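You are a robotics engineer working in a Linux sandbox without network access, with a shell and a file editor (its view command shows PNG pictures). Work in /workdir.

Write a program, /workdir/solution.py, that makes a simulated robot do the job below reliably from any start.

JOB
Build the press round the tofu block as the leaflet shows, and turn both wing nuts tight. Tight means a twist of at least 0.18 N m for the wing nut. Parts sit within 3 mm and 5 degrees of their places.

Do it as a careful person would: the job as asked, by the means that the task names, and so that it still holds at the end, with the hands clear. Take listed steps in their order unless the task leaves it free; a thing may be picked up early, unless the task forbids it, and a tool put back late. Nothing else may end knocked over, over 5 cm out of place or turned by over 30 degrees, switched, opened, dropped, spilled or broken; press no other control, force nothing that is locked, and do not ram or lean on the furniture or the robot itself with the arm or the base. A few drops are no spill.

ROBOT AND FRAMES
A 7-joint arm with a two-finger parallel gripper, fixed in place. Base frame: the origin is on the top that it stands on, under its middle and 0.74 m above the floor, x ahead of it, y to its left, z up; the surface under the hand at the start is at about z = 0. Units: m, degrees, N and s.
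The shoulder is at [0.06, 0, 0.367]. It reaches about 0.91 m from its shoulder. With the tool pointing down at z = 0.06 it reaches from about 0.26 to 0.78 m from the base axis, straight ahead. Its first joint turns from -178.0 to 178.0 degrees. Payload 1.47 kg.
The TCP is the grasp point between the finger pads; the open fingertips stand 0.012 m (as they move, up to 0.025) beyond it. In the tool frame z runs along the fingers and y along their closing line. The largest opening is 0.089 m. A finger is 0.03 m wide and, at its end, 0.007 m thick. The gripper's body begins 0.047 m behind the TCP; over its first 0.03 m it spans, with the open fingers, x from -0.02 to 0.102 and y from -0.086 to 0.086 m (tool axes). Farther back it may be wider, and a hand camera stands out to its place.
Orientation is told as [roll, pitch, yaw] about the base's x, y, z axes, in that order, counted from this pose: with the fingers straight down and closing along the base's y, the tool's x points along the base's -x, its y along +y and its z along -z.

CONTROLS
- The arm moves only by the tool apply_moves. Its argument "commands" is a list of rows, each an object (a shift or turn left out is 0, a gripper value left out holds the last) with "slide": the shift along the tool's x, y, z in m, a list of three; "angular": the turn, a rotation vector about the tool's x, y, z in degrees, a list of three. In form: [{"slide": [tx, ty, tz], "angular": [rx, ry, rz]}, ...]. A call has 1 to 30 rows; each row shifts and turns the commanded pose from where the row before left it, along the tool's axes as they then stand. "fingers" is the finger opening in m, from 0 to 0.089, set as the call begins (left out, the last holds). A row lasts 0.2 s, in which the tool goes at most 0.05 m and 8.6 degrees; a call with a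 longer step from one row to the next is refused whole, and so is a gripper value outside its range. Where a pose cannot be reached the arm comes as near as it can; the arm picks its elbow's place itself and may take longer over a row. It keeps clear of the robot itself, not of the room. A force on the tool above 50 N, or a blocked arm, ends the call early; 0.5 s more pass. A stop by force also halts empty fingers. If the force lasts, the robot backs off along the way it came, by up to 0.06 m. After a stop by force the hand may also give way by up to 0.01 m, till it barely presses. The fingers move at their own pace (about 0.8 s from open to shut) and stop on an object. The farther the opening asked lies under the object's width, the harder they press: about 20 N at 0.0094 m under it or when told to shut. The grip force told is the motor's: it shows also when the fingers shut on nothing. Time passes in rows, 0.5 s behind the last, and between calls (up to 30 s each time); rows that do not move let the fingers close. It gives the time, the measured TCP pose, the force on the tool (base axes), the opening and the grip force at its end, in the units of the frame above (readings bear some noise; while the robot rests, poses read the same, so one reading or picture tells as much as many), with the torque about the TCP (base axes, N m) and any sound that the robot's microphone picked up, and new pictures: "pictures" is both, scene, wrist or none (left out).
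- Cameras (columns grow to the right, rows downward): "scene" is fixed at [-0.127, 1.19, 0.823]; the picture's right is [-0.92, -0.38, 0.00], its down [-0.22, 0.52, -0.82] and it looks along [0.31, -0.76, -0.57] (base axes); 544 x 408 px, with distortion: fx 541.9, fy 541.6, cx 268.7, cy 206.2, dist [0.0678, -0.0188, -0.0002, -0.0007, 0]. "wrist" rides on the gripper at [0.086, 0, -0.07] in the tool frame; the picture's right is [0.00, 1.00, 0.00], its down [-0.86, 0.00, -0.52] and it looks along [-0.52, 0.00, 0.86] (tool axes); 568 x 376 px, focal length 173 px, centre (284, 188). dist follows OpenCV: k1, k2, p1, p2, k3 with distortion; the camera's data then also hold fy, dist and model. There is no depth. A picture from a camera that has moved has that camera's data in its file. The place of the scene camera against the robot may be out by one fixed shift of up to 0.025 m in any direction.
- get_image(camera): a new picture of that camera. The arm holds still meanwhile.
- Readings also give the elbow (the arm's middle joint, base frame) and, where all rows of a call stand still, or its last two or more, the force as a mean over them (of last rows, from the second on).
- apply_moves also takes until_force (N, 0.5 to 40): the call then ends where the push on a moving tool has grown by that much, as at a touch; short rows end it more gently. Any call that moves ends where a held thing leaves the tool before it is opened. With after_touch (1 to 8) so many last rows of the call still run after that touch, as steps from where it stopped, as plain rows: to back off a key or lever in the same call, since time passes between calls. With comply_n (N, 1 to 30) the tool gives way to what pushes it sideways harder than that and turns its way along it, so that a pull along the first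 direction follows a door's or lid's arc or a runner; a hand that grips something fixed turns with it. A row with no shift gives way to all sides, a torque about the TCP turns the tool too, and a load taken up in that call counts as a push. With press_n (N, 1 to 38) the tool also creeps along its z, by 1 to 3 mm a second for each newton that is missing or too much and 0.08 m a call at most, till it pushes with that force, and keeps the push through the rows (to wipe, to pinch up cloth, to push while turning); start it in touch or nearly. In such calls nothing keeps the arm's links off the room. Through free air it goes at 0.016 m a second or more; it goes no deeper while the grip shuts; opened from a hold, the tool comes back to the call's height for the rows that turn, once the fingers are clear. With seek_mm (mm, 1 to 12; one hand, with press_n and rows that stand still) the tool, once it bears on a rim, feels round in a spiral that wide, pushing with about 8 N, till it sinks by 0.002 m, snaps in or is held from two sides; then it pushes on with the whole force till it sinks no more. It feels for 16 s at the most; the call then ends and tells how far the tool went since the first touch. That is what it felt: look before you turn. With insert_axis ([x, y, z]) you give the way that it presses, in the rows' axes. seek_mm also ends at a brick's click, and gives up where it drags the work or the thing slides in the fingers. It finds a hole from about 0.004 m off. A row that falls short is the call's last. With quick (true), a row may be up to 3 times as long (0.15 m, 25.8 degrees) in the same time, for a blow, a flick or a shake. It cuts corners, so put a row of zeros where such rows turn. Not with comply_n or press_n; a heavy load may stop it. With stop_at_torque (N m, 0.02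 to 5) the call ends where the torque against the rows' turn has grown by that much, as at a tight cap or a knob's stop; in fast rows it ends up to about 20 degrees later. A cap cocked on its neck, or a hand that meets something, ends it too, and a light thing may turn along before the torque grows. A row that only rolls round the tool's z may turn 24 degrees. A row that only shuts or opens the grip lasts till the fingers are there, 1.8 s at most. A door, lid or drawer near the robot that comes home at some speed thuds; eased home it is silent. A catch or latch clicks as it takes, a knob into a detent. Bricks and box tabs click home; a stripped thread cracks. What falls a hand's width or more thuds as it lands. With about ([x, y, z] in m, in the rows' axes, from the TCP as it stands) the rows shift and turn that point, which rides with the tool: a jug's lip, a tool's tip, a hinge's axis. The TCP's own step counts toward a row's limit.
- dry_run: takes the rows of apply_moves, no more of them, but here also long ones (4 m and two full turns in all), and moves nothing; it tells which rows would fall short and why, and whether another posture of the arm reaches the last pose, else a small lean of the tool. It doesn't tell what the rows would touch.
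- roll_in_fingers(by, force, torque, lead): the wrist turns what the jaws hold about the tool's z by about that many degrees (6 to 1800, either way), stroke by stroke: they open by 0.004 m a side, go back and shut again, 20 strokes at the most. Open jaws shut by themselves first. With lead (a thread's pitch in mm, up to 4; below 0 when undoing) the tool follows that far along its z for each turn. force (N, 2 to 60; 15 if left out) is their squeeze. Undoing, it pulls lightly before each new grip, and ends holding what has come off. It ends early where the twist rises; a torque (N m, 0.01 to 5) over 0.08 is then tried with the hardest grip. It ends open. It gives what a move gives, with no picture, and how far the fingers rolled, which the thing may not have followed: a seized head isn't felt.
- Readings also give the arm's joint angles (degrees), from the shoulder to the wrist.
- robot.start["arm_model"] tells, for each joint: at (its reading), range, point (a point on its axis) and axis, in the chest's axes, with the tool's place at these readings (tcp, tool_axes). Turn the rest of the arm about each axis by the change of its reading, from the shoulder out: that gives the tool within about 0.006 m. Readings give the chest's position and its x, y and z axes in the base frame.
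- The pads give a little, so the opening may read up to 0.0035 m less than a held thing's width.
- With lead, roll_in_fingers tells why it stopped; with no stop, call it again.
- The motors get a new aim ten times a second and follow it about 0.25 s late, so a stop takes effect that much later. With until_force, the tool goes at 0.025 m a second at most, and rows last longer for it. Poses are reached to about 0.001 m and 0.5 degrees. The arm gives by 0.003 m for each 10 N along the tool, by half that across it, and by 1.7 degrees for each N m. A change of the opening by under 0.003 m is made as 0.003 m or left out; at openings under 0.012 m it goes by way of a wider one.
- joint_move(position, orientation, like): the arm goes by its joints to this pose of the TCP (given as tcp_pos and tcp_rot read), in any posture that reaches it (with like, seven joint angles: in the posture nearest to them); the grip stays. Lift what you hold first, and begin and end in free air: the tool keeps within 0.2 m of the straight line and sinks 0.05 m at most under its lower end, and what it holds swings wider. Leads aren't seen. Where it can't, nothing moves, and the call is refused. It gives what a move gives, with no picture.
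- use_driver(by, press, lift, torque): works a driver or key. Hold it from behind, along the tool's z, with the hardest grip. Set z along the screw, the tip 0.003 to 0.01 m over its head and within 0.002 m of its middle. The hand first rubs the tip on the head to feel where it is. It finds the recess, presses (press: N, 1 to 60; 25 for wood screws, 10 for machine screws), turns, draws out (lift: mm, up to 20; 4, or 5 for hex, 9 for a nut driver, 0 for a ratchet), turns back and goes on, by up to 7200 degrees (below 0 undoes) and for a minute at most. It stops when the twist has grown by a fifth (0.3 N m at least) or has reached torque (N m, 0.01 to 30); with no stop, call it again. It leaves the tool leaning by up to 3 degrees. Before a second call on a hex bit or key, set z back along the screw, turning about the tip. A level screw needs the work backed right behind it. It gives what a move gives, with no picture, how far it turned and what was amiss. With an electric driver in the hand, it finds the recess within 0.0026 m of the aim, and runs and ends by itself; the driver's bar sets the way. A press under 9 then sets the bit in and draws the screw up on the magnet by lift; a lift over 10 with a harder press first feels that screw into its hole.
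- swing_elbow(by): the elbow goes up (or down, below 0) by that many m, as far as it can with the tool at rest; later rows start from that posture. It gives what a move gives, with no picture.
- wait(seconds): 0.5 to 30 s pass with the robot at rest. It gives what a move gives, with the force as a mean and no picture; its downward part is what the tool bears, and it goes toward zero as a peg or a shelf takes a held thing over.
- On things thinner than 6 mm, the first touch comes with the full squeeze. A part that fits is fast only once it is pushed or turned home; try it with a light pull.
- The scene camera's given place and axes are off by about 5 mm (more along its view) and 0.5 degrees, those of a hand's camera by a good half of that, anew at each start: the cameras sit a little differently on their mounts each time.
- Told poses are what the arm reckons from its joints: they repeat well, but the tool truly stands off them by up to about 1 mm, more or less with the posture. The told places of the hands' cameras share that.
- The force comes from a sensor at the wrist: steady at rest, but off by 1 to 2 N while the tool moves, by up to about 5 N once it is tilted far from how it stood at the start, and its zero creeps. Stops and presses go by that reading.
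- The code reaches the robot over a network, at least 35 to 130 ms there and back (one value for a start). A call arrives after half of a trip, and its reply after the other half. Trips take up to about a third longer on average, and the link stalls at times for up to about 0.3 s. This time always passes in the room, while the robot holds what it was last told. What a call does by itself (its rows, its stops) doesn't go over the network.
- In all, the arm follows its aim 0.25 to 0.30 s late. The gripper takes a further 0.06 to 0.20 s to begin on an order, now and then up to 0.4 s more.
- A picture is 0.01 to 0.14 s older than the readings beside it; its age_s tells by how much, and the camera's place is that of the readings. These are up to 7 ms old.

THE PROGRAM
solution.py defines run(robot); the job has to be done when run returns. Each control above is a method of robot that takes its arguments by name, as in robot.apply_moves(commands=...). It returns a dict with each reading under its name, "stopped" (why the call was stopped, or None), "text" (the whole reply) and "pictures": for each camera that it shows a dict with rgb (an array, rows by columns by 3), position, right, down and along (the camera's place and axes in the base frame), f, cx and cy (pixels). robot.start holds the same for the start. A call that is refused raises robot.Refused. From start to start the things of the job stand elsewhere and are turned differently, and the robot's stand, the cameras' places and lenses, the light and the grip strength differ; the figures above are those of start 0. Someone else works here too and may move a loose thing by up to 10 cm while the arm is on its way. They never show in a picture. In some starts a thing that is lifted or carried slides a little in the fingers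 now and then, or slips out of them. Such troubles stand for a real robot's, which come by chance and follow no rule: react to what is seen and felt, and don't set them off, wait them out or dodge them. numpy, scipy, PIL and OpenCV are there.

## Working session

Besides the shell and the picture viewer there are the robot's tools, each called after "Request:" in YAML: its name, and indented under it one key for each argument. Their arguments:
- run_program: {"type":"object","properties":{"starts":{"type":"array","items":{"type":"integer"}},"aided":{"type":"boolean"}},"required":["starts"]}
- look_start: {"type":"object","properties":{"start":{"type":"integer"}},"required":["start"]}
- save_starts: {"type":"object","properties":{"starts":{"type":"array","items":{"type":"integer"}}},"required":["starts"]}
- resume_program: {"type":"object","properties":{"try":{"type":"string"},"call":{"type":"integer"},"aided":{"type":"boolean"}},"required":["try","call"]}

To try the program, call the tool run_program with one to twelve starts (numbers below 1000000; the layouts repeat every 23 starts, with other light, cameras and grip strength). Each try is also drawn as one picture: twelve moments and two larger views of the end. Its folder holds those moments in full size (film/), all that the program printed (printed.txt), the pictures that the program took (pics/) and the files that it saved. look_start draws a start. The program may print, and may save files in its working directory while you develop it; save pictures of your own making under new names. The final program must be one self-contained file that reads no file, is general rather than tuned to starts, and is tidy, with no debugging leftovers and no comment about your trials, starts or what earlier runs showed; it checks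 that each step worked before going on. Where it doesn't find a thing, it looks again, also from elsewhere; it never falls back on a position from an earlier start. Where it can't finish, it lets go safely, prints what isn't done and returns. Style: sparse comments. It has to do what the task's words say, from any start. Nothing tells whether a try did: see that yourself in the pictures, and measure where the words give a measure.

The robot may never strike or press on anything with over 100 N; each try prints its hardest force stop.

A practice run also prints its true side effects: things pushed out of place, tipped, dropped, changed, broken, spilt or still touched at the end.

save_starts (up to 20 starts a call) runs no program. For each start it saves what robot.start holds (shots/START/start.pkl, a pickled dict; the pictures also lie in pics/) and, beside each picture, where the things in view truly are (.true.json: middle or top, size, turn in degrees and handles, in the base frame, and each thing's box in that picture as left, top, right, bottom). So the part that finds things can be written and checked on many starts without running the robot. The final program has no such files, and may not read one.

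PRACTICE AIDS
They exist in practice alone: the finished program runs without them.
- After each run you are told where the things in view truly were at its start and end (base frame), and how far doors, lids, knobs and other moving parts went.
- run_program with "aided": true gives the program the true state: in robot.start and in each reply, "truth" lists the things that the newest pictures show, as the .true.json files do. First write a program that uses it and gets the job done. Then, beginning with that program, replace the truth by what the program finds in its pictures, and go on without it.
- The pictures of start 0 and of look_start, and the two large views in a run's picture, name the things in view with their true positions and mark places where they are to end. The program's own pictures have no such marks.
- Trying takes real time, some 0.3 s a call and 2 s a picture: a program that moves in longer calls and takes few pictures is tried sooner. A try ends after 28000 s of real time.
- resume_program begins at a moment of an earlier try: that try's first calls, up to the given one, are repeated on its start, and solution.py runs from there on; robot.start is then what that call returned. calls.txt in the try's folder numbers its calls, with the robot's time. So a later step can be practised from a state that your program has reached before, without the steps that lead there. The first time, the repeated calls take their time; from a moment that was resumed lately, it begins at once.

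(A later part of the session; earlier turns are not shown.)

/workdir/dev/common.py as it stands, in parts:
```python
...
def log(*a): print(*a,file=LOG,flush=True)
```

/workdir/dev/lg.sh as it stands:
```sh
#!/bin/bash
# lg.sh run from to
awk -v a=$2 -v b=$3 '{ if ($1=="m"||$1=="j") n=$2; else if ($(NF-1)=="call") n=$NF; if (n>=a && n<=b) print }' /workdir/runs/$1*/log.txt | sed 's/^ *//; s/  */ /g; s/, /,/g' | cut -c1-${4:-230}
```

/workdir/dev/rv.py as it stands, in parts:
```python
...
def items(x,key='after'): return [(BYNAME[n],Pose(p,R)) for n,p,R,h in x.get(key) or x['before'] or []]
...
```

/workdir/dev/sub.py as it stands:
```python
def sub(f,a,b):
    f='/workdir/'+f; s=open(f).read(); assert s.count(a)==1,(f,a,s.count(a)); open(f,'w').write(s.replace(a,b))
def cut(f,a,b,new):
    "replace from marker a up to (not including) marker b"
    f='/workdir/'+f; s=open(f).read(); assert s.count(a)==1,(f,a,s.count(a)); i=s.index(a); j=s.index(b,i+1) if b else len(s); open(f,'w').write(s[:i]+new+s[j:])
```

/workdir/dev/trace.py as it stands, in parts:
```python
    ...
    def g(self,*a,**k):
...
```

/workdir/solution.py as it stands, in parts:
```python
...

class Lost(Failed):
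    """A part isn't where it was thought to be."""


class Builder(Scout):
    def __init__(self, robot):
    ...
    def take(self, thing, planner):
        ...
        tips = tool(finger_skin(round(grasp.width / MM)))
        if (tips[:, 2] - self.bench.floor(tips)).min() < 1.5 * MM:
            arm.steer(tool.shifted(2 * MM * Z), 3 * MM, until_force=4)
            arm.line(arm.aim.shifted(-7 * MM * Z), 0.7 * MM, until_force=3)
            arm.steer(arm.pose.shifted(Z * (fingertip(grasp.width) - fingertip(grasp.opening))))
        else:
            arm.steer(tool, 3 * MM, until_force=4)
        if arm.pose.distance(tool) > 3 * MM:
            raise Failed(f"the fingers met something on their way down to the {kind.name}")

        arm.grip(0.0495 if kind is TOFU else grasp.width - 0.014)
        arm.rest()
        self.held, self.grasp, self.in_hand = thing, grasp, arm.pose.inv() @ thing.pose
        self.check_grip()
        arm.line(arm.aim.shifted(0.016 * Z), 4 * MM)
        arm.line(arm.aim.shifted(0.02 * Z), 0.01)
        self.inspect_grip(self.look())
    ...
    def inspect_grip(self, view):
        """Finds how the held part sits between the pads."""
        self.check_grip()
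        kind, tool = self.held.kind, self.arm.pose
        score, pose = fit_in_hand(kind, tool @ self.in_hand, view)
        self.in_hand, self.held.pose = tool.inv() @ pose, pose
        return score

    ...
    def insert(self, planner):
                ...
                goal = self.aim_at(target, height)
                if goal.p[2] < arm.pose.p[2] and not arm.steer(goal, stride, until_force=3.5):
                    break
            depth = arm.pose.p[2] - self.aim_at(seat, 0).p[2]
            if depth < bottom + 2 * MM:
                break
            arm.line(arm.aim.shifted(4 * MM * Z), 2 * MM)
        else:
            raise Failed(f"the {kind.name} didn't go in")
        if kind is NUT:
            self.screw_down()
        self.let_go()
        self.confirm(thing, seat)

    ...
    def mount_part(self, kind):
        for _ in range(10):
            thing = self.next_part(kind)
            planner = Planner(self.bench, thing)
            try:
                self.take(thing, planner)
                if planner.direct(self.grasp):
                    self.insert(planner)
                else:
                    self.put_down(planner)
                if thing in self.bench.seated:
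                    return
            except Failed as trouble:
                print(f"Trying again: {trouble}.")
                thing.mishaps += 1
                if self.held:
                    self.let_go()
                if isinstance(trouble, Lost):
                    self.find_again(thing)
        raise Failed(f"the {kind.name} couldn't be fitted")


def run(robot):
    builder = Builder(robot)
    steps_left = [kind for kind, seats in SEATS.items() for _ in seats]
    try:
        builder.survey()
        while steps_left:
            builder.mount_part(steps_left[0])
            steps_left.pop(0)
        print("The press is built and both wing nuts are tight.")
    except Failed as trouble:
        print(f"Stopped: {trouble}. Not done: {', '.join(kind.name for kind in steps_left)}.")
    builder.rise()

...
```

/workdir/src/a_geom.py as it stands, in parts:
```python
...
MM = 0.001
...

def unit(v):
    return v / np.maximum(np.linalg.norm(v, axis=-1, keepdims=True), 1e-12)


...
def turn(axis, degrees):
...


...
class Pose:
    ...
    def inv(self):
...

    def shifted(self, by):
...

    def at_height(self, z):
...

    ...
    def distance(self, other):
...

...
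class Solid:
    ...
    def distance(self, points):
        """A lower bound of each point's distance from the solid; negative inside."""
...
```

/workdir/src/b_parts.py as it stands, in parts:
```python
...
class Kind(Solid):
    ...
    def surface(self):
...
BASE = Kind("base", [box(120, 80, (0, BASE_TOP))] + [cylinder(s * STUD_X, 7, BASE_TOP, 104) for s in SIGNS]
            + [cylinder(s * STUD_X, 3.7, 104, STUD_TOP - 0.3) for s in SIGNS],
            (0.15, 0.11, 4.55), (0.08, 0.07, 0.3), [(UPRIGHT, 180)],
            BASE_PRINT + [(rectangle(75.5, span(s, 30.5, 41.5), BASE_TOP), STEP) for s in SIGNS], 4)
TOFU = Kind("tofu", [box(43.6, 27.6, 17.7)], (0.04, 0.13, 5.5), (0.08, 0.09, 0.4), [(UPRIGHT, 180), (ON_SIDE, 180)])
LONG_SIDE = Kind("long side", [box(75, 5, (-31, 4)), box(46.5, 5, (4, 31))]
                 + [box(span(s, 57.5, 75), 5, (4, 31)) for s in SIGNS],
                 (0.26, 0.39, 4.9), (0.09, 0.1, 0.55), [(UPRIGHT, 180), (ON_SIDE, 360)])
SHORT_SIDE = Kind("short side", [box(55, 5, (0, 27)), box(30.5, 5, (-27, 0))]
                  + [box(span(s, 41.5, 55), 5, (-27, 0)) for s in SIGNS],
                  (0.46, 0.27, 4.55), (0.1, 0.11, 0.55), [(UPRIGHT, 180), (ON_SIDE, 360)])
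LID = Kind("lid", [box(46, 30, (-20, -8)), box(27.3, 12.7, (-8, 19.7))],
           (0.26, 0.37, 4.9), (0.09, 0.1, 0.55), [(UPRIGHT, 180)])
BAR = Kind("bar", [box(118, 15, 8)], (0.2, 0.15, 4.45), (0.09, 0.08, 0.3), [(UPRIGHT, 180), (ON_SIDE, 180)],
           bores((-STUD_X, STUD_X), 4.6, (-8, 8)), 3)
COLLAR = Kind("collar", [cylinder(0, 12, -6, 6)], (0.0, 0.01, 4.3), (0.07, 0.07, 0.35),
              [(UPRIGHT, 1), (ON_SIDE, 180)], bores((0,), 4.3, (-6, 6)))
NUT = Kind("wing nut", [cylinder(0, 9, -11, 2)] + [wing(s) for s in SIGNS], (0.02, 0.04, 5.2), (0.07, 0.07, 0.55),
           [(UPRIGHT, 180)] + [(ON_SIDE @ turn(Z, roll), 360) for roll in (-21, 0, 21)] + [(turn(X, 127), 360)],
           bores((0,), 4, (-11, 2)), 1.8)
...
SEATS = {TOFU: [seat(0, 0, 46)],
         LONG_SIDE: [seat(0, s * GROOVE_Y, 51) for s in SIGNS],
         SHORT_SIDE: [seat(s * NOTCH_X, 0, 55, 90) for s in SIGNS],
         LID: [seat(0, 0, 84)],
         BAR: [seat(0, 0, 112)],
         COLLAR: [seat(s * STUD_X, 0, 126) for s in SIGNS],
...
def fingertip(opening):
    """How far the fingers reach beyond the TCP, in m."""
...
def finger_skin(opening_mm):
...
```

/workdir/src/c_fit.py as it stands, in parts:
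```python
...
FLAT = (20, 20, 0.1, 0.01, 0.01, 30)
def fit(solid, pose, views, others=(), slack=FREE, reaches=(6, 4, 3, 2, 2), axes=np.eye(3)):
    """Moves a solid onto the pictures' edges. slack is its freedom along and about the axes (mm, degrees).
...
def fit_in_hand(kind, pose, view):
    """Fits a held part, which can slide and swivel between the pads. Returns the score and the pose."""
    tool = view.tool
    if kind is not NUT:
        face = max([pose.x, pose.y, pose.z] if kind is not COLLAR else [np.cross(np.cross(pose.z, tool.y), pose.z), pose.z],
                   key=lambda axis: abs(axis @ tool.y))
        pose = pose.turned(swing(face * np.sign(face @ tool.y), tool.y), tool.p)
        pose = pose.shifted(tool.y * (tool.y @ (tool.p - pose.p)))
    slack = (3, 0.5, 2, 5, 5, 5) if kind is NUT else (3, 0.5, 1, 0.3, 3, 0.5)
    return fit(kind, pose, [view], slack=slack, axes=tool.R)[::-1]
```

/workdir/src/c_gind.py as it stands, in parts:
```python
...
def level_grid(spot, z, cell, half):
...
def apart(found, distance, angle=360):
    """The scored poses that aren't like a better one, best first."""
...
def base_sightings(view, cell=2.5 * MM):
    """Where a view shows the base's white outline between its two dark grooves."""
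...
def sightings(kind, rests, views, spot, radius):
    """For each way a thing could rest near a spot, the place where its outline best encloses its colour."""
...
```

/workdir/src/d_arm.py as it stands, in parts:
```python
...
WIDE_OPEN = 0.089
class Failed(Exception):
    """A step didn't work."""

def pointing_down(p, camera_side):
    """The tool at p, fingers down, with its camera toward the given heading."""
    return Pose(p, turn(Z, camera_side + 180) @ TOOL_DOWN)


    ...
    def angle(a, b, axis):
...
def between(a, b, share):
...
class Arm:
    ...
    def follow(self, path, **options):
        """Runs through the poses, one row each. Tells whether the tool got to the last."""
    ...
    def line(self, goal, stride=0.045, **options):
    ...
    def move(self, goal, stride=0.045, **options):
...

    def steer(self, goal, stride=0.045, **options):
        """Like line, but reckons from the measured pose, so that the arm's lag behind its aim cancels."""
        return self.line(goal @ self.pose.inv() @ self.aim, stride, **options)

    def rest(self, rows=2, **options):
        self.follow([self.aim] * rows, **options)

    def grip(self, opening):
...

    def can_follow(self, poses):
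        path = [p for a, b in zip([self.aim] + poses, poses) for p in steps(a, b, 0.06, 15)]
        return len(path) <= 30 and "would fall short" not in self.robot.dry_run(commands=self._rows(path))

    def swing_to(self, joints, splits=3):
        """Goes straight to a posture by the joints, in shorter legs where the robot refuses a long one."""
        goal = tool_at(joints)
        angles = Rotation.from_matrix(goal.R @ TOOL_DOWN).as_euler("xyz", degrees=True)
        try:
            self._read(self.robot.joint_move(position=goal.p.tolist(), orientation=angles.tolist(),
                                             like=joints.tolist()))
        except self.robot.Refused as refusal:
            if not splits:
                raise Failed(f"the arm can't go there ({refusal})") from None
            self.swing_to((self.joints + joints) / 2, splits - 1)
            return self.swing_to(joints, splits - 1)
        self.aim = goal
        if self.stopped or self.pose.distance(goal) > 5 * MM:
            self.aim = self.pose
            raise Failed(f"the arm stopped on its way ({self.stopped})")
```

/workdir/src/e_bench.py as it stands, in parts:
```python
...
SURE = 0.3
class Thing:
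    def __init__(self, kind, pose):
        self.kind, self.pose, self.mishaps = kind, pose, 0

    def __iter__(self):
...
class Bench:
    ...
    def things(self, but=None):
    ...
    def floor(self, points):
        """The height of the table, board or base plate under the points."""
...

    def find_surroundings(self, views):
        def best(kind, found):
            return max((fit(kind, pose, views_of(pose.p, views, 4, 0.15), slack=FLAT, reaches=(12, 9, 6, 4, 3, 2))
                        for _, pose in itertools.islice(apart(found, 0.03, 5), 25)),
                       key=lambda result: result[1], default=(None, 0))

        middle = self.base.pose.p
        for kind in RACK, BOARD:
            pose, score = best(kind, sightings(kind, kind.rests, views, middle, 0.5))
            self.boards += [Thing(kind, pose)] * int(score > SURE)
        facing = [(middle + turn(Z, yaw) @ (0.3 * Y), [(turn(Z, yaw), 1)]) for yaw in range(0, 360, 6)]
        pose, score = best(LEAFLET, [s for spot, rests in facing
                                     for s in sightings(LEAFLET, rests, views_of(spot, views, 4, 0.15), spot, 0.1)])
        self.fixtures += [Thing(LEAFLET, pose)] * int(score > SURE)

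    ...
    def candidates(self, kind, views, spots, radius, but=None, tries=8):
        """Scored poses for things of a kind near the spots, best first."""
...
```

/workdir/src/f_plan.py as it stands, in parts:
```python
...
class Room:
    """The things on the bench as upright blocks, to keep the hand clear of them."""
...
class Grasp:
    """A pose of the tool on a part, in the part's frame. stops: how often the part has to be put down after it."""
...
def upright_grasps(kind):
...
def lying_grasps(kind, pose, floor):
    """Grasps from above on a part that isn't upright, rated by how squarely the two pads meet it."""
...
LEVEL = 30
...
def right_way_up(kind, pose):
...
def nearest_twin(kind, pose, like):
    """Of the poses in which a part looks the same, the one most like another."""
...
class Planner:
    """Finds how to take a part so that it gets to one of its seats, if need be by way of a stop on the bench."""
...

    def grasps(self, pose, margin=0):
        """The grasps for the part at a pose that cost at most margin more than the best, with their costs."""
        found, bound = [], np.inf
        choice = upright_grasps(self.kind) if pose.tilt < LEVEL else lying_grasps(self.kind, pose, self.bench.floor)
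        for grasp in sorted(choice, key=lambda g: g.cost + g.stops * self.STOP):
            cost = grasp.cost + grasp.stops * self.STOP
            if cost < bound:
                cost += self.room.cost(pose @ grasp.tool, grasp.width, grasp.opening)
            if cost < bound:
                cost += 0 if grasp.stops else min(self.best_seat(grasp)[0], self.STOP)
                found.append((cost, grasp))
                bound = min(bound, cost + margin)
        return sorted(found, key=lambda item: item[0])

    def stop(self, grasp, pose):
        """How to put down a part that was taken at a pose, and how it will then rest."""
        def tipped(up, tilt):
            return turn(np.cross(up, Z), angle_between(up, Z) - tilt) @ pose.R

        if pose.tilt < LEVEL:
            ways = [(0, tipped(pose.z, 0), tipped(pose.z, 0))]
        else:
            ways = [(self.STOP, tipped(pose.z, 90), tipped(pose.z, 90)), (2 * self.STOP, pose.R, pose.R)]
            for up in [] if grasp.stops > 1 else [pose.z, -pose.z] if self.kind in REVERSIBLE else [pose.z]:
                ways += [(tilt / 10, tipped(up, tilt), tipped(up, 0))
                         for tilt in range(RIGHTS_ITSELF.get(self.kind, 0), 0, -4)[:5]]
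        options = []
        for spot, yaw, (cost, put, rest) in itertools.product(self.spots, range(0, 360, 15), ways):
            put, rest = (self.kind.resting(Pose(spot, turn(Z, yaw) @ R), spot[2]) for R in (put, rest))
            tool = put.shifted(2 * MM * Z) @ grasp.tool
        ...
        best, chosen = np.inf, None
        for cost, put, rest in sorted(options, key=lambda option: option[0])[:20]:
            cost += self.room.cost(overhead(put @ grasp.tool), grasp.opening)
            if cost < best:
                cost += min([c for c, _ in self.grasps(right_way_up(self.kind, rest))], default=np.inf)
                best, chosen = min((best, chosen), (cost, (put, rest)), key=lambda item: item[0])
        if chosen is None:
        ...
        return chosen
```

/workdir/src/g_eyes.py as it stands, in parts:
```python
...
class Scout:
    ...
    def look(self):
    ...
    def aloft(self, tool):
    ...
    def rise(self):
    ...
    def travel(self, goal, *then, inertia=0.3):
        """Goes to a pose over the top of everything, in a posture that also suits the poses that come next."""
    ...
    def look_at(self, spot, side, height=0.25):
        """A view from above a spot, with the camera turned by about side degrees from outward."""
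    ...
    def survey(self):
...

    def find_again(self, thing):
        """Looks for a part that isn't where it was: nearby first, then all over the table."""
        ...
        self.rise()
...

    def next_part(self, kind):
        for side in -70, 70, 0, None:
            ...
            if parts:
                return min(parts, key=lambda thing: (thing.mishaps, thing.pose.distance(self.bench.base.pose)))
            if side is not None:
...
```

```bash
cd /workdir/dev && python3 - <<'E'
from sub import *
f='src/d_arm.py'
cut(f,'    def steer','    def rest','''    def shift(self, by, stride=0.045, **options):
        return self.line(self.aim.shifted(by), stride, **options)

    def settle(self, goal, points):
        """Corrects the aim till points that ride with the tool stand over their places, as the joints stick a little."""
        for _ in range(7):
            error = goal(points) - self.pose(points)
            if np.abs(error[:, :2]).max() < 0.35 * MM and np.abs(error[:, 2]).max() < MM:
                break
            self.line(between(self.pose, goal, 0.75) @ self.pose.inv() @ self.aim, 2 * MM)

''')
cut(f,'    def can_follow','    def swing_to','')
f='src/f_plan.py'
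cut(f,'    def grasps','    def stop','''    def best_grasp(self, pose, bias=lambda tool: 0):
        """The cost and the grasp that is best for the part at a pose."""
        choice = upright_grasps(self.kind) if pose.tilt < LEVEL else lying_grasps(self.kind, pose, self.bench.floor)
        best, chosen = np.inf, None
        for cost, grasp in sorted(((g.cost + g.stops * self.STOP + bias(pose @ g.tool), g) for g in choice), key=first):
            if cost < best:
                cost += self.room.cost(pose @ grasp.tool, grasp.width, grasp.opening)
            if cost < best and not grasp.stops:
                cost += min(self.best_seat(grasp)[0], self.STOP)
            if cost < best:
                best, chosen = cost, grasp
        return best, chosen

''')
sub(f,"min([c for c, _ in self.grasps(right_way_up(self.kind, rest))], default=np.inf)","self.best_grasp(right_way_up(self.kind, rest))[0]")
sub(f,"key=lambda option: option[0]","key=first")
sub(f,"key=lambda item: item[0]","key=first")
sub('src/a_geom.py',"def unit(v):","def first(pair):\n    return pair[0]\n\n\ndef unit(v):")
f='src/e_bench.py'
sub(f,"self.kind, self.pose, self.mishaps = kind, pose, 0\n","self.kind, self.pose, self.failed_grasps = kind, pose, []\n")
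sub(f,"    def find_surroundings",'''    def move_base(self, pose):
        for thing in self.seated:
            thing.pose = pose @ self.base.pose.inv() @ thing.pose
        self.base.pose = pose

    def find_surroundings''')
f='src/g_eyes.py'
sub(f,"key=lambda option: option[0]","key=first")
cut(f,'    def find_again','    def next_part','''    def locate_base(self, view, hidden_by=()):
        bench, others = self.bench, [*self.bench.seated, *hidden_by]
        pose, score = fit(BASE, bench.base.pose.at_height(0), [view], others, FLAT, (4, 3, 2, 2))
        if score < SURE:
            views = [self.look_at(bench.base.pose.p, side, 0.28) for side in (-80, 80)]
            guesses = [apart([s for view in views for s in base_sightings(view)], 0.01, 5),
                       apart(sightings(BASE, BASE.rests, views, bench.base.pose.p, 0.12), 0.01, 5)]
            pose, score = max((fit(BASE, guess, views, (), FLAT, (12, 9, 6, 4, 3, 2, 2))
                               for some in guesses for _, guess in itertools.islice(some, 15)), key=lambda r: r[1])
            if score < SURE:
                raise Failed("the base isn't where it was")
        bench.move_base(pose)
        return score

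    def recognise(self, thing, views):
        """Brings a loose part's pose up to date."""
        kind, bench, others = thing.kind, self.bench, self.bench.things(thing)
        found = [bench.settle(kind, thing.pose, views, others)]
        if bench.floor(thing.pose.p) > 0.02:
            found.append(fit(kind, thing.pose, views, others, (10, 10, 2, 4, 4, 20))[::-1])
        if kind is NUT or max(found, key=first)[0] < 0.5:
            found += bench.candidates(kind, views, [thing.pose.p], 0.02, but=thing)
        score, pose = max(found, key=first)
        if score < SURE:
            raise Lost(f"the {kind.name} isn't where it was")
        thing.pose = nearest_twin(kind, right_way_up(kind, pose), thing.pose)
        return score

    def find_again(self, thing, spots):
        """Looks round the spots for a part that isn't where it was."""
        bench = self.bench
        bench.loose.remove(thing)
        self.rise()
        self.arm.grip(WIDE_OPEN)
        for spot in spots:
            views = [self.look_at(spot, side) for side in (-80, 80)]
            found = bench.candidates(thing.kind, views, level_grid(spot, 0, 0.09, 1).reshape(-1, 3), 0.05, tries=16)
            if found and found[0][0] > 0.45:
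                thing.pose = right_way_up(thing.kind, found[0][1])
                bench.loose.append(thing)
                return

''')
sub(f,"thing.mishaps","len(thing.failed_grasps)")
sub('src/d_arm.py','def pointing_down','''class Lost(Failed):
    """A part isn't where it was thought to be."""


def pointing_down''')
sub('src/c_fit.py',"(3, 0.5, 1, 0.3, 3, 0.5)","(3, 0.5, 1, 5 if kind is TOFU else 0.3, 3, 0.5)")
E
cat > ../src/h_build.py <<'E'


# ---------------------------------------------------------------- building

ENTRY = {TOFU: 0, LONG_SIDE: 8, SHORT_SIDE: 54, LID: 18, BAR: 36, COLLAR: 20, NUT: 8}  # mm over the seat
TOFU_SQUEEZES = 0.0568, 0.0537, 0.0506, 0.0475
THREAD_PITCH = 1.25 * MM
TIGHT = 0.25  # N m, with a margin over the 0.18 asked for


class Builder(Scout):
    def __init__(self, robot):
        super().__init__(robot)
        self.held = self.grasp = self.in_hand = None

    def room(self):
        return Room(self.bench, self.held) if self.held else super().room()

    def outline(self):
        load = [self.in_hand(self.held.kind.surface[::5])] if self.held else []
        return np.vstack([super().outline(), *load])

    def approach(self, thing, planner):
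        """Brings the open fingers over a part, looking at it from two heights. Returns the grasp."""
        arm, views, last = self.arm, [], None

        def bias(tool):
            return sum(4 for bad in thing.failed_grasps if bad.angle(tool) < 8) + (last.angle(tool) / 20 if last else 0)

        for _ in range(7):
            grasp = planner.best_grasp(thing.pose, bias)[1]
            if grasp is None:
                raise Lost(f"the {thing.kind.name} can't be gripped where it lies")
            tool = self.tried = thing.pose @ grasp.tool
            if views and (tool.angle(last) > 16 or tool.distance(last) > 0.012):
                views = []
            if len(views) == 2:
                return grasp
            tips = tool(finger_skin(round(grasp.opening / MM)))[:, 2].min()
            level_with_top, last = tool.shifted(way_out(tool) * (thing.top - tips)), tool
            if views:
                arm.move(level_with_top.shifted(0.012 * Z), 5 * MM, until_force=6)
            else:
                self.travel(self.aloft(level_with_top), level_with_top, tool)
                arm.move(level_with_top.shifted(0.06 * Z), 0.02, fingers=grasp.opening)
            views.append(self.look())
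            self.recognise(thing, views)
        raise Lost(f"the {thing.kind.name} can't be made out")

    def take(self, thing, grasp):
        arm, kind, tool = self.arm, thing.kind, thing.pose @ grasp.tool
        height = (arm.aim.p - tool.p) @ way_out(tool)
        arm.move(tool.shifted(way_out(tool) * (height - 6 * MM)), 5 * MM, fingers=grasp.opening)
        tips = tool(finger_skin(round(grasp.width / MM)))
        if (tips[:, 2] - self.bench.floor(tips)).min() > 1.5 * MM:
            arm.line(tool, 2 * MM, until_force=4)
        elif arm.line(tool.shifted(MM * Z), 2 * MM, until_force=4):
            arm.shift(-7 * MM * Z, 0.7 * MM, until_force=3)
            arm.shift(Z * (fingertip(grasp.width) - fingertip(grasp.opening) - 0.5 * MM))
        if arm.pose.distance(tool) > 3 * MM:
            raise Failed(f"the fingers met something on their way down to the {kind.name}")

        if kind is TOFU:
            self.squeeze_gently()
        else:
            arm.grip(grasp.width - 0.014)
        self.held, self.grasp, self.in_hand = thing, grasp, arm.pose.inv() @ thing.pose
        arm.shift(0.016 * Z, 4 * MM)
        self.inspect_grip(self.look())

    def squeeze_gently(self):
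        arm = self.arm
        for opening in TOFU_SQUEEZES:
            if arm.squeeze < 3.8:
                arm.grip(opening)
        for _ in range(6):
            before = arm.squeeze
            arm.rest()
            if min(before, arm.squeeze) > 2:
                break

    def holding(self):
        give = 0.01 if self.held and self.held.kind is TOFU else 5 * MM
        return bool(self.held) and self.arm.squeeze > 1 and abs(self.arm.opening - self.grasp.width) < give

    def inspect_grip(self, view):
        """Finds how the held part sits between the pads."""
        kind, tool = self.held.kind, self.arm.pose
        if not self.holding():
            raise Lost(f"the {kind.name} isn't in the fingers")
        score, self.held.pose = fit_in_hand(kind, tool @ self.in_hand, view)
        self.in_hand = tool.inv() @ self.held.pose
        return score

    def present_grasp(self):
        return Grasp(self.in_hand.inv(), self.grasp.opening / MM, 0, 0, self.grasp.stops)

    def let_go(self):
        self.held.pose, self.held = self.arm.pose @ self.in_hand, None
        self.arm.grip(self.grasp.opening)
        self.arm.shift(0.035 * way_out(self.arm.aim), 0.01)

    def put_down(self, planner):
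        """Leaves the held part on the bench, so that it can be taken in a better way."""
        arm, thing = self.arm, self.held
        put, rest = planner.stop(self.present_grasp(), arm.pose @ self.in_hand)
        tool = put @ self.in_hand.inv()
        self.travel(tool.shifted(0.05 * Z), tool)
        self.inspect_grip(self.look())
        self.lower()
        self.let_go()
        thing.pose = right_way_up(thing.kind, rest)

    def lower(self):
        pose = self.arm.pose @ self.in_hand
        drop = pose(self.held.kind.corners)[:, 2].min() - self.bench.floor(pose.p)
        if self.arm.shift((4 * MM - drop) * Z, 3 * MM, until_force=4):
            self.arm.shift(-9 * MM * Z, 0.7 * MM, until_force=2.5)

    def aim_at(self, seat, height):
        """The tool's pose that holds the part at a height over its seat."""
        return (self.bench.base.pose @ seat).shifted(height * Z) @ self.in_hand.inv()

    def sight(self):
        view = self.look()
        self.inspect_grip(view)
        self.locate_base(view, [self.held])

    def line_up(self, seat):
        """Carries the held part to just over the place where it meets the press."""
        kind, entry = self.held.kind, ENTRY[self.held.kind] * MM
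        home = self.aim_at(seat, 0)
        stroke = [home @ Pose(R=turn(Z, angle)) for angle in (90, 180) if kind is NUT]
        self.travel(self.aloft(home), home, *stroke, inertia=1.5 if kind is TOFU else 0.1)
        self.sight()
        if self.arm.aim.angle(self.aim_at(seat, 0)) > 25:
            self.travel(self.aloft(self.aim_at(seat, 0)), self.aim_at(seat, 0))
        self.arm.move(self.aim_at(seat, 0).at_height(self.arm.aim.p[2] - 0.01), 0.02)
        self.arm.move(self.aim_at(seat, entry + 7 * MM), 5 * MM, until_force=5)
        self.sight()

    def insert(self, seat):
        """Lowers the held part into its seat. Where it meets a rim, it tries the likeliest spot that is left."""
        arm, kind = self.arm, self.held.kind
        height, corners = ENTRY[kind] * MM, self.in_hand(kind.corners)
        offsets = level_grid(0 * X, 0, 0.2 * MM, 13).reshape(-1, 3)
        belief = 1 / (1 + (np.linalg.norm(offsets, axis=1) / MM) ** 2) ** 2
        for _ in range(25):
            arm.settle(self.aim_at(seat, height + 2.5 * MM).shifted(offsets[belief.argmax()]), corners)
            for level, stride in (height - 3 * MM, 0.7 * MM), (3 * MM, 1.5 * MM), (-4 * MM, 0.7 * MM):
                drop = arm.pose.p[2] - self.aim_at(seat, level).p[2]
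                if drop > 0 and not arm.shift(-drop * Z, stride, until_force=4):
                    break
            off = arm.pose.p - self.aim_at(seat, 0).p
            height = off[2]
            if height < (2 + ENTRY[NUT] * (kind is NUT)) * MM:
                return height
            belief *= 1 - 0.97 * np.exp(-(np.linalg.norm((offsets - off)[:, :2], axis=1) / (0.6 * MM)) ** 4)
            arm.shift(2.5 * MM * Z)
        raise Failed(f"the {kind.name} didn't go in")

    def confirm(self, thing, seat):
        """Checks from the pictures that a part sits in its place."""
        bench, kind, views = self.bench, thing.kind, []
        for side in None, 70, -70:
            views.append(self.look() if side is None else self.look_at(thing.pose.p, side, 0.22))
            place = bench.base.pose @ seat
            slack = FLAT if kind is TOFU else (5, 5, 1, 1.5, 1.5, 10)
            start = thing.pose.at_height(place.p[2]) if kind is TOFU else thing.pose
            pose, score = fit(kind, start, views, bench.things(thing), slack, (5, 3, 2, 2))
            askew = pose.tilt if kind in (COLLAR, NUT) else pose.angle(place)
            if score > SURE and pose.distance(place) < 2.4 * MM and askew < (2 if kind is TOFU else 4):
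                thing.pose = pose
                bench.loose.remove(thing)
                bench.seated.append(thing)
                return score
        thing.pose = pose
        raise Failed(f"the {kind.name} doesn't sit right")

    def screw_down(self):
        """Turns the held nut down its stud in half turns, till it is tight."""
        arm = self.arm
        arm.shift(-0.7 * MM * Z)
        start = arm.aim
        for stroke in range(20):
            path = [start.shifted(-THREAD_PITCH * a / 360 * Z) @ Pose(R=turn(Z, a)) for a in range(6, 181, 6)]
            if not arm.follow(path, stop_at_torque=0.12):
                for _ in range(12):
                    arm.rest(3)
                    if arm.torque[2] > TIGHT:
                        return
                    arm.follow([arm.aim @ Pose(R=turn(Z, 3))])
                return
            arm.grip(self.grasp.opening)
            start = start.shifted(-THREAD_PITCH / 2 * Z)
            arm.follow([arm.aim @ Pose(R=turn(Z, -a)) for a in range(20, 181, 20)])
            arm.grip(self.grasp.width - 0.014)

    def recover(self, thing, planner, trouble, origin):
        print(f"Trying again: {trouble}.")
        thing.failed_grasps.append(self.tried)
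        spots = [thing.pose.p] * isinstance(trouble, Lost)
        if self.holding():
            self.put_down(planner)
        elif self.held:
            self.let_go()
            spots = [thing.pose.p, origin, (origin + thing.pose.p) / 2]
        if spots:
            self.find_again(thing, spots)

    def mount_part(self, kind):
        for _ in range(10):
            thing = self.next_part(kind)
            planner, origin, self.tried = Planner(self.bench, thing), thing.pose.p, Pose()
            try:
                self.take(thing, self.approach(thing, planner))
                cost, seat = (np.inf, None) if self.grasp.stops else planner.best_seat(self.present_grasp())
                if cost > planner.STOP:
                    self.put_down(planner)
                    continue
                self.line_up(seat)
                self.insert(seat)
                if kind is NUT:
                    self.screw_down()
                self.let_go()
                return self.confirm(thing, seat)
            except Failed as trouble:
                self.recover(thing, planner, trouble, origin)
        raise Failed(f"the {kind.name} couldn't be fitted")


def way_out(tool):
    """The steepest direction in which the pads slide off a part."""
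    return unit(Z - tool.y * tool.y[2])


def run(robot):
    builder = Builder(robot)
    steps_left = [kind for kind, seats in SEATS.items() for _ in seats]
    try:
        builder.survey()
        while steps_left:
            builder.mount_part(steps_left[0])
            steps_left.pop(0)
        print("The press is built and both wing nuts are tight.")
    except Failed as trouble:
        print(f"Stopped: {trouble}. Not done: {', '.join(kind.name for kind in steps_left)}.")
        if builder.holding():
            builder.lower()
            builder.let_go()
    builder.rise()
E
cat > sm.sh <<'E'
#!/bin/bash
# summary of a run's log
grep -v '^ *[mj] ' /workdir/runs/$1*/log.txt | grep -v '> travel\|> let_go\|> lower\|> look_at\|= sight\|> line_up\|> take\|> squeeze' | grep -v '^ \{4,\}[a-z].* rpy'| sed 's/  */ /g; s/\[ /[/g; s/\. / /g; s/\.\]/]/g; s/ \]/]/g' | cut -c1-150
E
chmod +x sm.sh; cd ..; ./mk.sh dev/trace.py
```

```text
(no output)
```

Request:
run_program:
  starts: [9]
  aided: true

```text
start 9: the program ran to its end; ended at 474 s after 364 calls; force stops 0; side effects: none; picture: runs/015_start9/film.png
truly, at the start (base frame, m): tofu press base middle [0.283, 0.301, 0.07], turned -106.0 degrees; tofu block middle [0.227, 0.089, 0.028], turned 175.0 degrees; long mould side middle [0.199, 0.601, 0.041], turned -90.0 degrees; short mould side middle [0.349, 0.601, 0.037], turned -90.0 degrees; black collar middle [0.367, 0.104, 0.016], turned 176.0 degrees; long mould side middle [0.274, 0.601, 0.041], turned -90.0 degrees; short mould side middle [0.424, 0.601, 0.037], turned -90.0 degrees; black collar middle [0.268, -0.064, 0.016], turned 9.0 degrees; press lid middle [0.21, -0.121, 0.03], turned -87.0 degrees; press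 bar middle [0.435, -0.058, 0.018], turned 132.0 degrees; wing nut middle [0.314, -0.087, 0.021], turned -87.0 degrees; wing nut middle [0.411, -0.201, 0.019], turned 103.0 degrees; tofu press leaflet middle [0.595, 0.31, 0.133], turned -92.0 degrees
truly, at the end (base frame, m): tofu press base middle [0.283, 0.301, 0.07], turned -106.0 degrees; tofu block middle [0.283, 0.302, 0.046], turned 74.0 degrees; long mould side middle [0.248, 0.311, 0.051], turned -106.0 degrees; short mould side middle [0.259, 0.051, 0.037], turned -77.0 degrees; black collar middle [0.367, 0.104, 0.016], turned 176.0 degrees; long mould side middle [0.317, 0.291, 0.051], turned -106.0 degrees; short mould side middle [0.424, 0.602, 0.037], turned -90.0 degrees; black collar middle [0.268, -0.064, 0.016], turned 9.0 degrees; press lid middle [0.21, -0.121, 0.03], turned -87.0 degrees; press bar middle [0.435, -0.058, 0.018], turned 132.0 degrees; green board middle [0.314, 0.621, 0.011], turned -90.0 degrees; tofu press leaflet middle [0.595, 0.31, 0.133], turned -92.0 degrees; bamboo tray middle [0.478, 0.95, 0.011], turned -90.0 degrees
Trying again: the short side didn't go in.
Trying again: there is no place to put the short side down.
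Stopped: there is no place to put the short side down. Not done: short side, short side, lid, bar, collar, collar, wing nut, wing nut.
cpu 30 pics 42 clock 473.9
```

```bash
cd /workdir && dev/sm.sh 015 | sed -n '4,52p' | grep -v recogn; n=$(grep '> insert' runs/015*/log.txt | tail -1 | awk '{print $NF}'); dev/lg.sh 015 $n $((n+22)) 170; grep ' j ' runs/015*/log.txt | sed 's/  */ /g' | sed -n '13,22p'
```

```text
 > survey_boards  call 27
> mount_part tofu call 37
 > approach tofu [226.2 89.7 27.7] rpy [-0 0 174.5]  call 37
 = inspect_grip 0.5787 vs grasp [-0.8 1.7 -1.3] rpy [-1.2 1.6 0.5] TRUE d [-1 -1.7 -0.9] yaw 175.0 tilt 0 v17
 > present_grasp call 51
 = inspect_grip 0.6094 vs grasp [-0.6 -1.5 -2] rpy [0.5 1.3 -0] TRUE d [1.3 0.2 -2] yaw 73.0 tilt 2 v18
 = locate_base 0.7278 [282.3 301.1 -0] rpy [-0 0 73.8] TRUE d [-0.7 0.1 -70] yaw -106.0 tilt 0
 = inspect_grip 0.6979 vs grasp [-1.1 -0.2 -1.9] rpy [-0 1.5 -0.3] TRUE d [0.2 -0.3 -1] yaw 74.0 tilt 1 v19
 = locate_base 0.6825 [282.2 301.1 -0.1] rpy [-0 0 73.7] TRUE d [-0.8 0.1 -70.1] yaw -106.0 tilt 0
 > insert [0 0 46] rpy [0 0 0] call 57
 = confirm 0.8108 [1.6 0.7 46.1] rpy [0.1 -0 -0] TRUE d [-1.1 0.8 -0.1] yaw 74.0 tilt 0 v20
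> mount_part long side call 63
 > approach long side [273.3 601.9 41] rpy [0 -0 -90.3]  call 63
 = inspect_grip 0.8209 vs grasp [0.3 -0.5 -0.7] rpy [-0.1 -0.3 -0.1] TRUE d [-0.3 0.6 -0.5] yaw -90.0 tilt 0 v23
 > present_grasp call 74
 = inspect_grip 0.7305 vs grasp [0.7 -0.4 -0.8] rpy [-0 -0.3 -0.2] TRUE d [-0.1 0.6 -0.2] yaw -106.0 tilt 0 v24
 = locate_base 0.6747 [282.4 301.3 0] rpy [-0 0 73.8] TRUE d [-0.6 0.3 -70] yaw -106.0 tilt 0
 = inspect_grip 0.825 vs grasp [0.7 -0.4 -0.8] rpy [0 -0.2 -0.3] TRUE d [-0.3 0.6 -0] yaw -106.0 tilt 0 v25
 = locate_base 0.6048 [282.6 301.2 -0.1] rpy [-0 0 74] TRUE d [-0.4 0.2 -70.1] yaw -106.0 tilt 0
 > insert [0 -36 51] rpy [0 0 180] call 80
 = confirm 0.8346 [0.2 -35.8 50.7] rpy [-0 -0.3 179.9] TRUE d [-0.9 0.6 -0.3] yaw -106.0 tilt 0 v26
> mount_part long side call 105
 > approach long side [198.1 601.7 41] rpy [-0 -0 -90.2]  call 105
 = inspect_grip 0.78 vs grasp [0.2 -0.4 -0.8] rpy [0.1 -0.3 -0.2] TRUE d [-0.9 0.8 -0.5] yaw -90.0 tilt 0 v29
 > present_grasp call 116
 = inspect_grip 0.823 vs grasp [0.4 -0.3 -0.6] rpy [0 -0.3 -0.2] TRUE d [-0.3 0.8 0.1] yaw -106.0 tilt 0 v30
 = locate_base 0.5777 [282.6 300.9 -0] rpy [-0 0 73.8] TRUE d [-0.4 -0.1 -70] yaw -106.0 tilt 0
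 = inspect_grip 0.8324 vs grasp [0.2 -0.4 -0.7] rpy [0.1 -0.3 -0.3] TRUE d [-0.1 0.4 -0.7] yaw -106.0 tilt 0 v31
 = locate_base 0.5644 [282.7 301 -0] rpy [-0 0 74] TRUE d [-0.3 0 -70] yaw -106.0 tilt 0
 > insert [0 36 51] rpy [0 0 180] call 122
 = confirm 0.8436 [0.4 36.7 51.6] rpy [-1 0.2 179.9] TRUE d [-0.4 1.6 0.6] yaw -106.0 tilt 0 v32
> mount_part short side call 131
 > approach short side [348.6 601.5 37] rpy [0 -0 -89.9]  call 131
 = inspect_grip 0.9471 vs grasp [-0.1 -0.4 0.1] rpy [0 1.6 -0.2] TRUE d [-0.8 1.1 0] yaw -90.0 tilt 1 v35
 > present_grasp call 142
 refused joint_move it found no way there; nothing moved [62 -22 9 150 153 -52 -78]
 refused joint_move it found no way there; nothing moved [62 -22 4 150 84 -7 -58]
 refused joint_move it found no way there; nothing moved [62 -22 9 150 153 -52 -78]
 = inspect_grip 0.6424 vs grasp [2.4 -0.7 -1.5] rpy [0.1 0.8 0] TRUE d [0.7 0.1 4.5] yaw 164.0 tilt 4 v36
 = locate_base 0.6029 [282.2 301.8 -0] rpy [-0 0 73.8] TRUE d [-0.8 0.8 -70] yaw -106.0 tilt 0
 = inspect_grip 0.6043 vs grasp [1.8 -0.5 -2.7] rpy [0.1 1.2 0.2] TRUE d [1.5 -0 3.6] yaw 164.0 tilt 4 v37
> insert [52. 0. 55.] rpy [ 0. 0. 90.] call 153
m 154 2 [-1.1 -0.1 2.1] {} t 237.7 [295.3 351.6 156.5] [-0.3,18.9,163.6] w 10.1 g 28.0 F [0.0,-1.1,-0.8] T [0.16,-0.04,0.03] 
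m 155 1 [-0.8 0.2 0.8] {} t 238.5 [294.2 351.9 155.4] [-0.4,18.9,163.6] w 10.1 g 28.0 F [0.2,-1.3,-0.5] T [0.19,-0.01,0.04] 
m 156 1 [0.3 0.2 0.3] {} t 239.3 [294.8 351.6 155.3] [0.1,18.8,163.7] w 10.1 g 28.2 F [0.2,-1.3,-0.4] T [0.19,-0.01,0.03] 
m 157 9 [-1.8 -0. 5.3] {'until_force': 4} t 241.7 [294.3 351.7 149.4] [0.1,18.8,163.8] w 10.1 g 27.6 F [0.3,-1.2,-0.2] T [0.17,0.02,0.03] 
m 158 30 [-14.5 -0. 42.3] {'until_force': 4} t 245.4 [294.7 351.6 130.4] [0.1,19.2,163.6] w 10.1 g 27.7 F [0.5,-1.3,-0.2] T [0.2,0.05,0.03] stopped in row 16: the force o
m 159 1 [ 0.8 0. -2.4] {} t 246.2 [294.3 351. 133.4] [0.0,19.2,163.7] w 10.1 g 27.6 F [0.3,-0.8,-0.8] T [0.15,-0.01,0.03] 
m 160 1 [-0.4 -0.2 0.3] {} t 247.0 [294.4 351.1 133.1] [0.0,18.7,163.7] w 10.1 g 28.1 F [0.3,-1.1,-0.7] T [0.16,-0.01,0.01] 
m 161 1 [-0.4 -0.1 0. ] {} t 247.8 [293.6 351.5 133.1] [0.0,18.7,163.7] w 10.1 g 27.6 F [0.0,-1.1,-0.8] T [0.15,-0.05,0.02] 
m 162 1 [0.3 0. 0.2] {} t 248.6 [293.7 351.4 133.1] [0.0,18.7,163.6] w 10.1 g 27.8 F [0.1,-1.0,-0.9] T [0.14,-0.05,0.01] 
m 163 1 [ 0.2 -0. 0.2] {} t 249.4 [294.9 350.9 132.9] [-0.5,18.7,163.0] w 10.1 g 28.1 F [0.2,-1.3,-0.5] T [0.17,0.0,0.03] 
m 164 1 [-0.7 -0.1 -0.2] {} t 250.2 [293.8 352.2 132.6] [0.1,18.7,163.7] w 10.1 g 28.4 F [0.1,-1.6,-0.4] T [0.2,0.0,0.04] 
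m 165 1 [ 0.4 0.6 -0.1] {} t 251.2 [293.4 351.9 133. ] [0.0,19.0,163.6] w 10.1 g 28.2 F [0.5,-0.9,-0.5] T [0.15,0.04,0.01] 
m 166 1 [0.5 0.3 0.3] {} t 252.1 [294.5 351.2 132.2] [0.0,19.2,163.6] w 10.1 g 27.8 F [0.1,-0.8,-0.5] T [0.14,-0.02,0.02] 
m 167 7 [-1.6 0. 4.5] {'until_force': 4} t 254.1 [294.4 350.7 128.9] [-0.5,18.7,163.5] w 10.1 g 27.4 F [0.5,-1.4,-0.5] T [0.19,0.01,0.03] 
m 168 19 [-8.8 0.1 25.7] {'until_force': 4} t 255.1 [294.8 350.9 127.9] [-0.5,18.7,163.5] w 10.1 g 28.2 F [0.5,-1.2,-0.1] T [0.16,0.01,0.03] stopped in row 2: the force o
m 169 1 [ 0.8 -0. -2.4] {} t 256.0 [294.5 350.6 130.6] [-0.5,18.7,163.5] w 10.1 g 28.2 F [0.2,-0.9,-0.8] T [0.13,-0.05,0.02] 
m 170 1 [-0.5 -0.4 -0. ] {} t 256.8 [293.6 351.5 130.8] [0.0,18.8,163.6] w 10.1 g 27.9 F [0.1,-1.2,-0.5] T [0.15,-0.12,0.03] 
m 171 1 [0.2 0. 0.4] {} t 257.6 [293.8 351.4 130.7] [0.0,18.7,163.6] w 10.1 g 27.8 F [0.0,-1.2,-0.6] T [0.14,-0.07,0.03] 
m 172 1 [ 0.1 -0. 0.3] {} t 258.4 [294.7 350.9 129.4] [0.0,18.7,163.6] w 10.1 g 27.6 F [0.3,-1.1,-0.4] T [0.18,0.0,0.03] 
m 173 1 [-0.3 -0.2 -0.9] {} t 259.2 [294. 351.3 130.3] [0.0,19.3,163.7] w 10.1 g 28.1 F [0.3,-1.0,-0.3] T [0.15,-0.01,0.01] 
m 174 1 [ 0. -0. -0.1] {} t 260.0 [293.8 351.2 130.3] [-0.5,18.8,163.5] w 10.1 g 28.0 F [0.4,-1.2,-0.6] T [0.17,0.02,0.02] 
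m 175 8 [-1.7 0. 5.1] {'until_force': 4} t 262.3 [294.2 351.3 128.1] [-0.5,18.8,163.5] w 10.1 g 27.8 F [0.1,-1.5,0.5] T [0.2,0.01,0.04] stopped in row 8: the force on the
 j 34 t 48.8 [298. -67. 250.] [-17. -42. 1. 165. 1. 57. 80.] [-1. 0. 1. -0. 1. -0. -0.] w 88.9 g 0.1 
 j 36 t 52.9 [306. -25. 250.] [ -4. -42. -1. 165. -1. 57. -80.] [ 1. -0. -1. 0. -1. -0. 1.] w 88.9 g 0.0 
 j 38 t 74.0 [227. 90. 200.] [ 10. -44. 16. 173. 18. 60. -164.] [ 3. 0. -3. 0. -2. -1. 2.] w 88.9 g 0.0 
 j 53 t 97.4 [284. 300. 224.] [ 36. -15. 16. 154. 18. 31. -36.] [-1. -0. 1. 0. 0. 0. -0.] w 49.1 g 4.2 
 j 65 t 115.9 [274. 602. 204.] [ 68. 40. 3. 81. -2. 59. -18.] [-1. 0. 1. -0. -1. 0. 1.] w 67.9 g 0.1 
 j 76 t 132.0 [318. 290. 258.] [ 45. -10. 3. 140. 1. 50. -26.] [ 3. 0. -3. -0. -1. 0. 0.] w 10.1 g 28.0 
 j 107 t 170.0 [199. 601. 210.] [ 76. 35. 2. 88. -1. 57. -12.] [ 0. 0. -0. -0. 0. 0. -0.] w 21.8 g 0.0 
 j 118 t 186.3 [248. 311. 259.] [ 65. -15. -6. 145. -2. 50. -14.] [-2. 0. 2. -0. 1. 0. -0.] w 10.1 g 27.8 
 j 133 t 208.0 [348. 595. 214.] [ 62. 32. 1. 98. 16. 33. -40.] [ 0. 0. -0. -0. 0. 0. -0.] w 21.8 g 0.0 
 j 144 t 223.8 [220. 355. 289.] [ 62. -22. 0. 150. 15. 39. -38.] [ 1. -0. -1. 0. -0. -0. 0.] w 10.1 g 28.0 
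```

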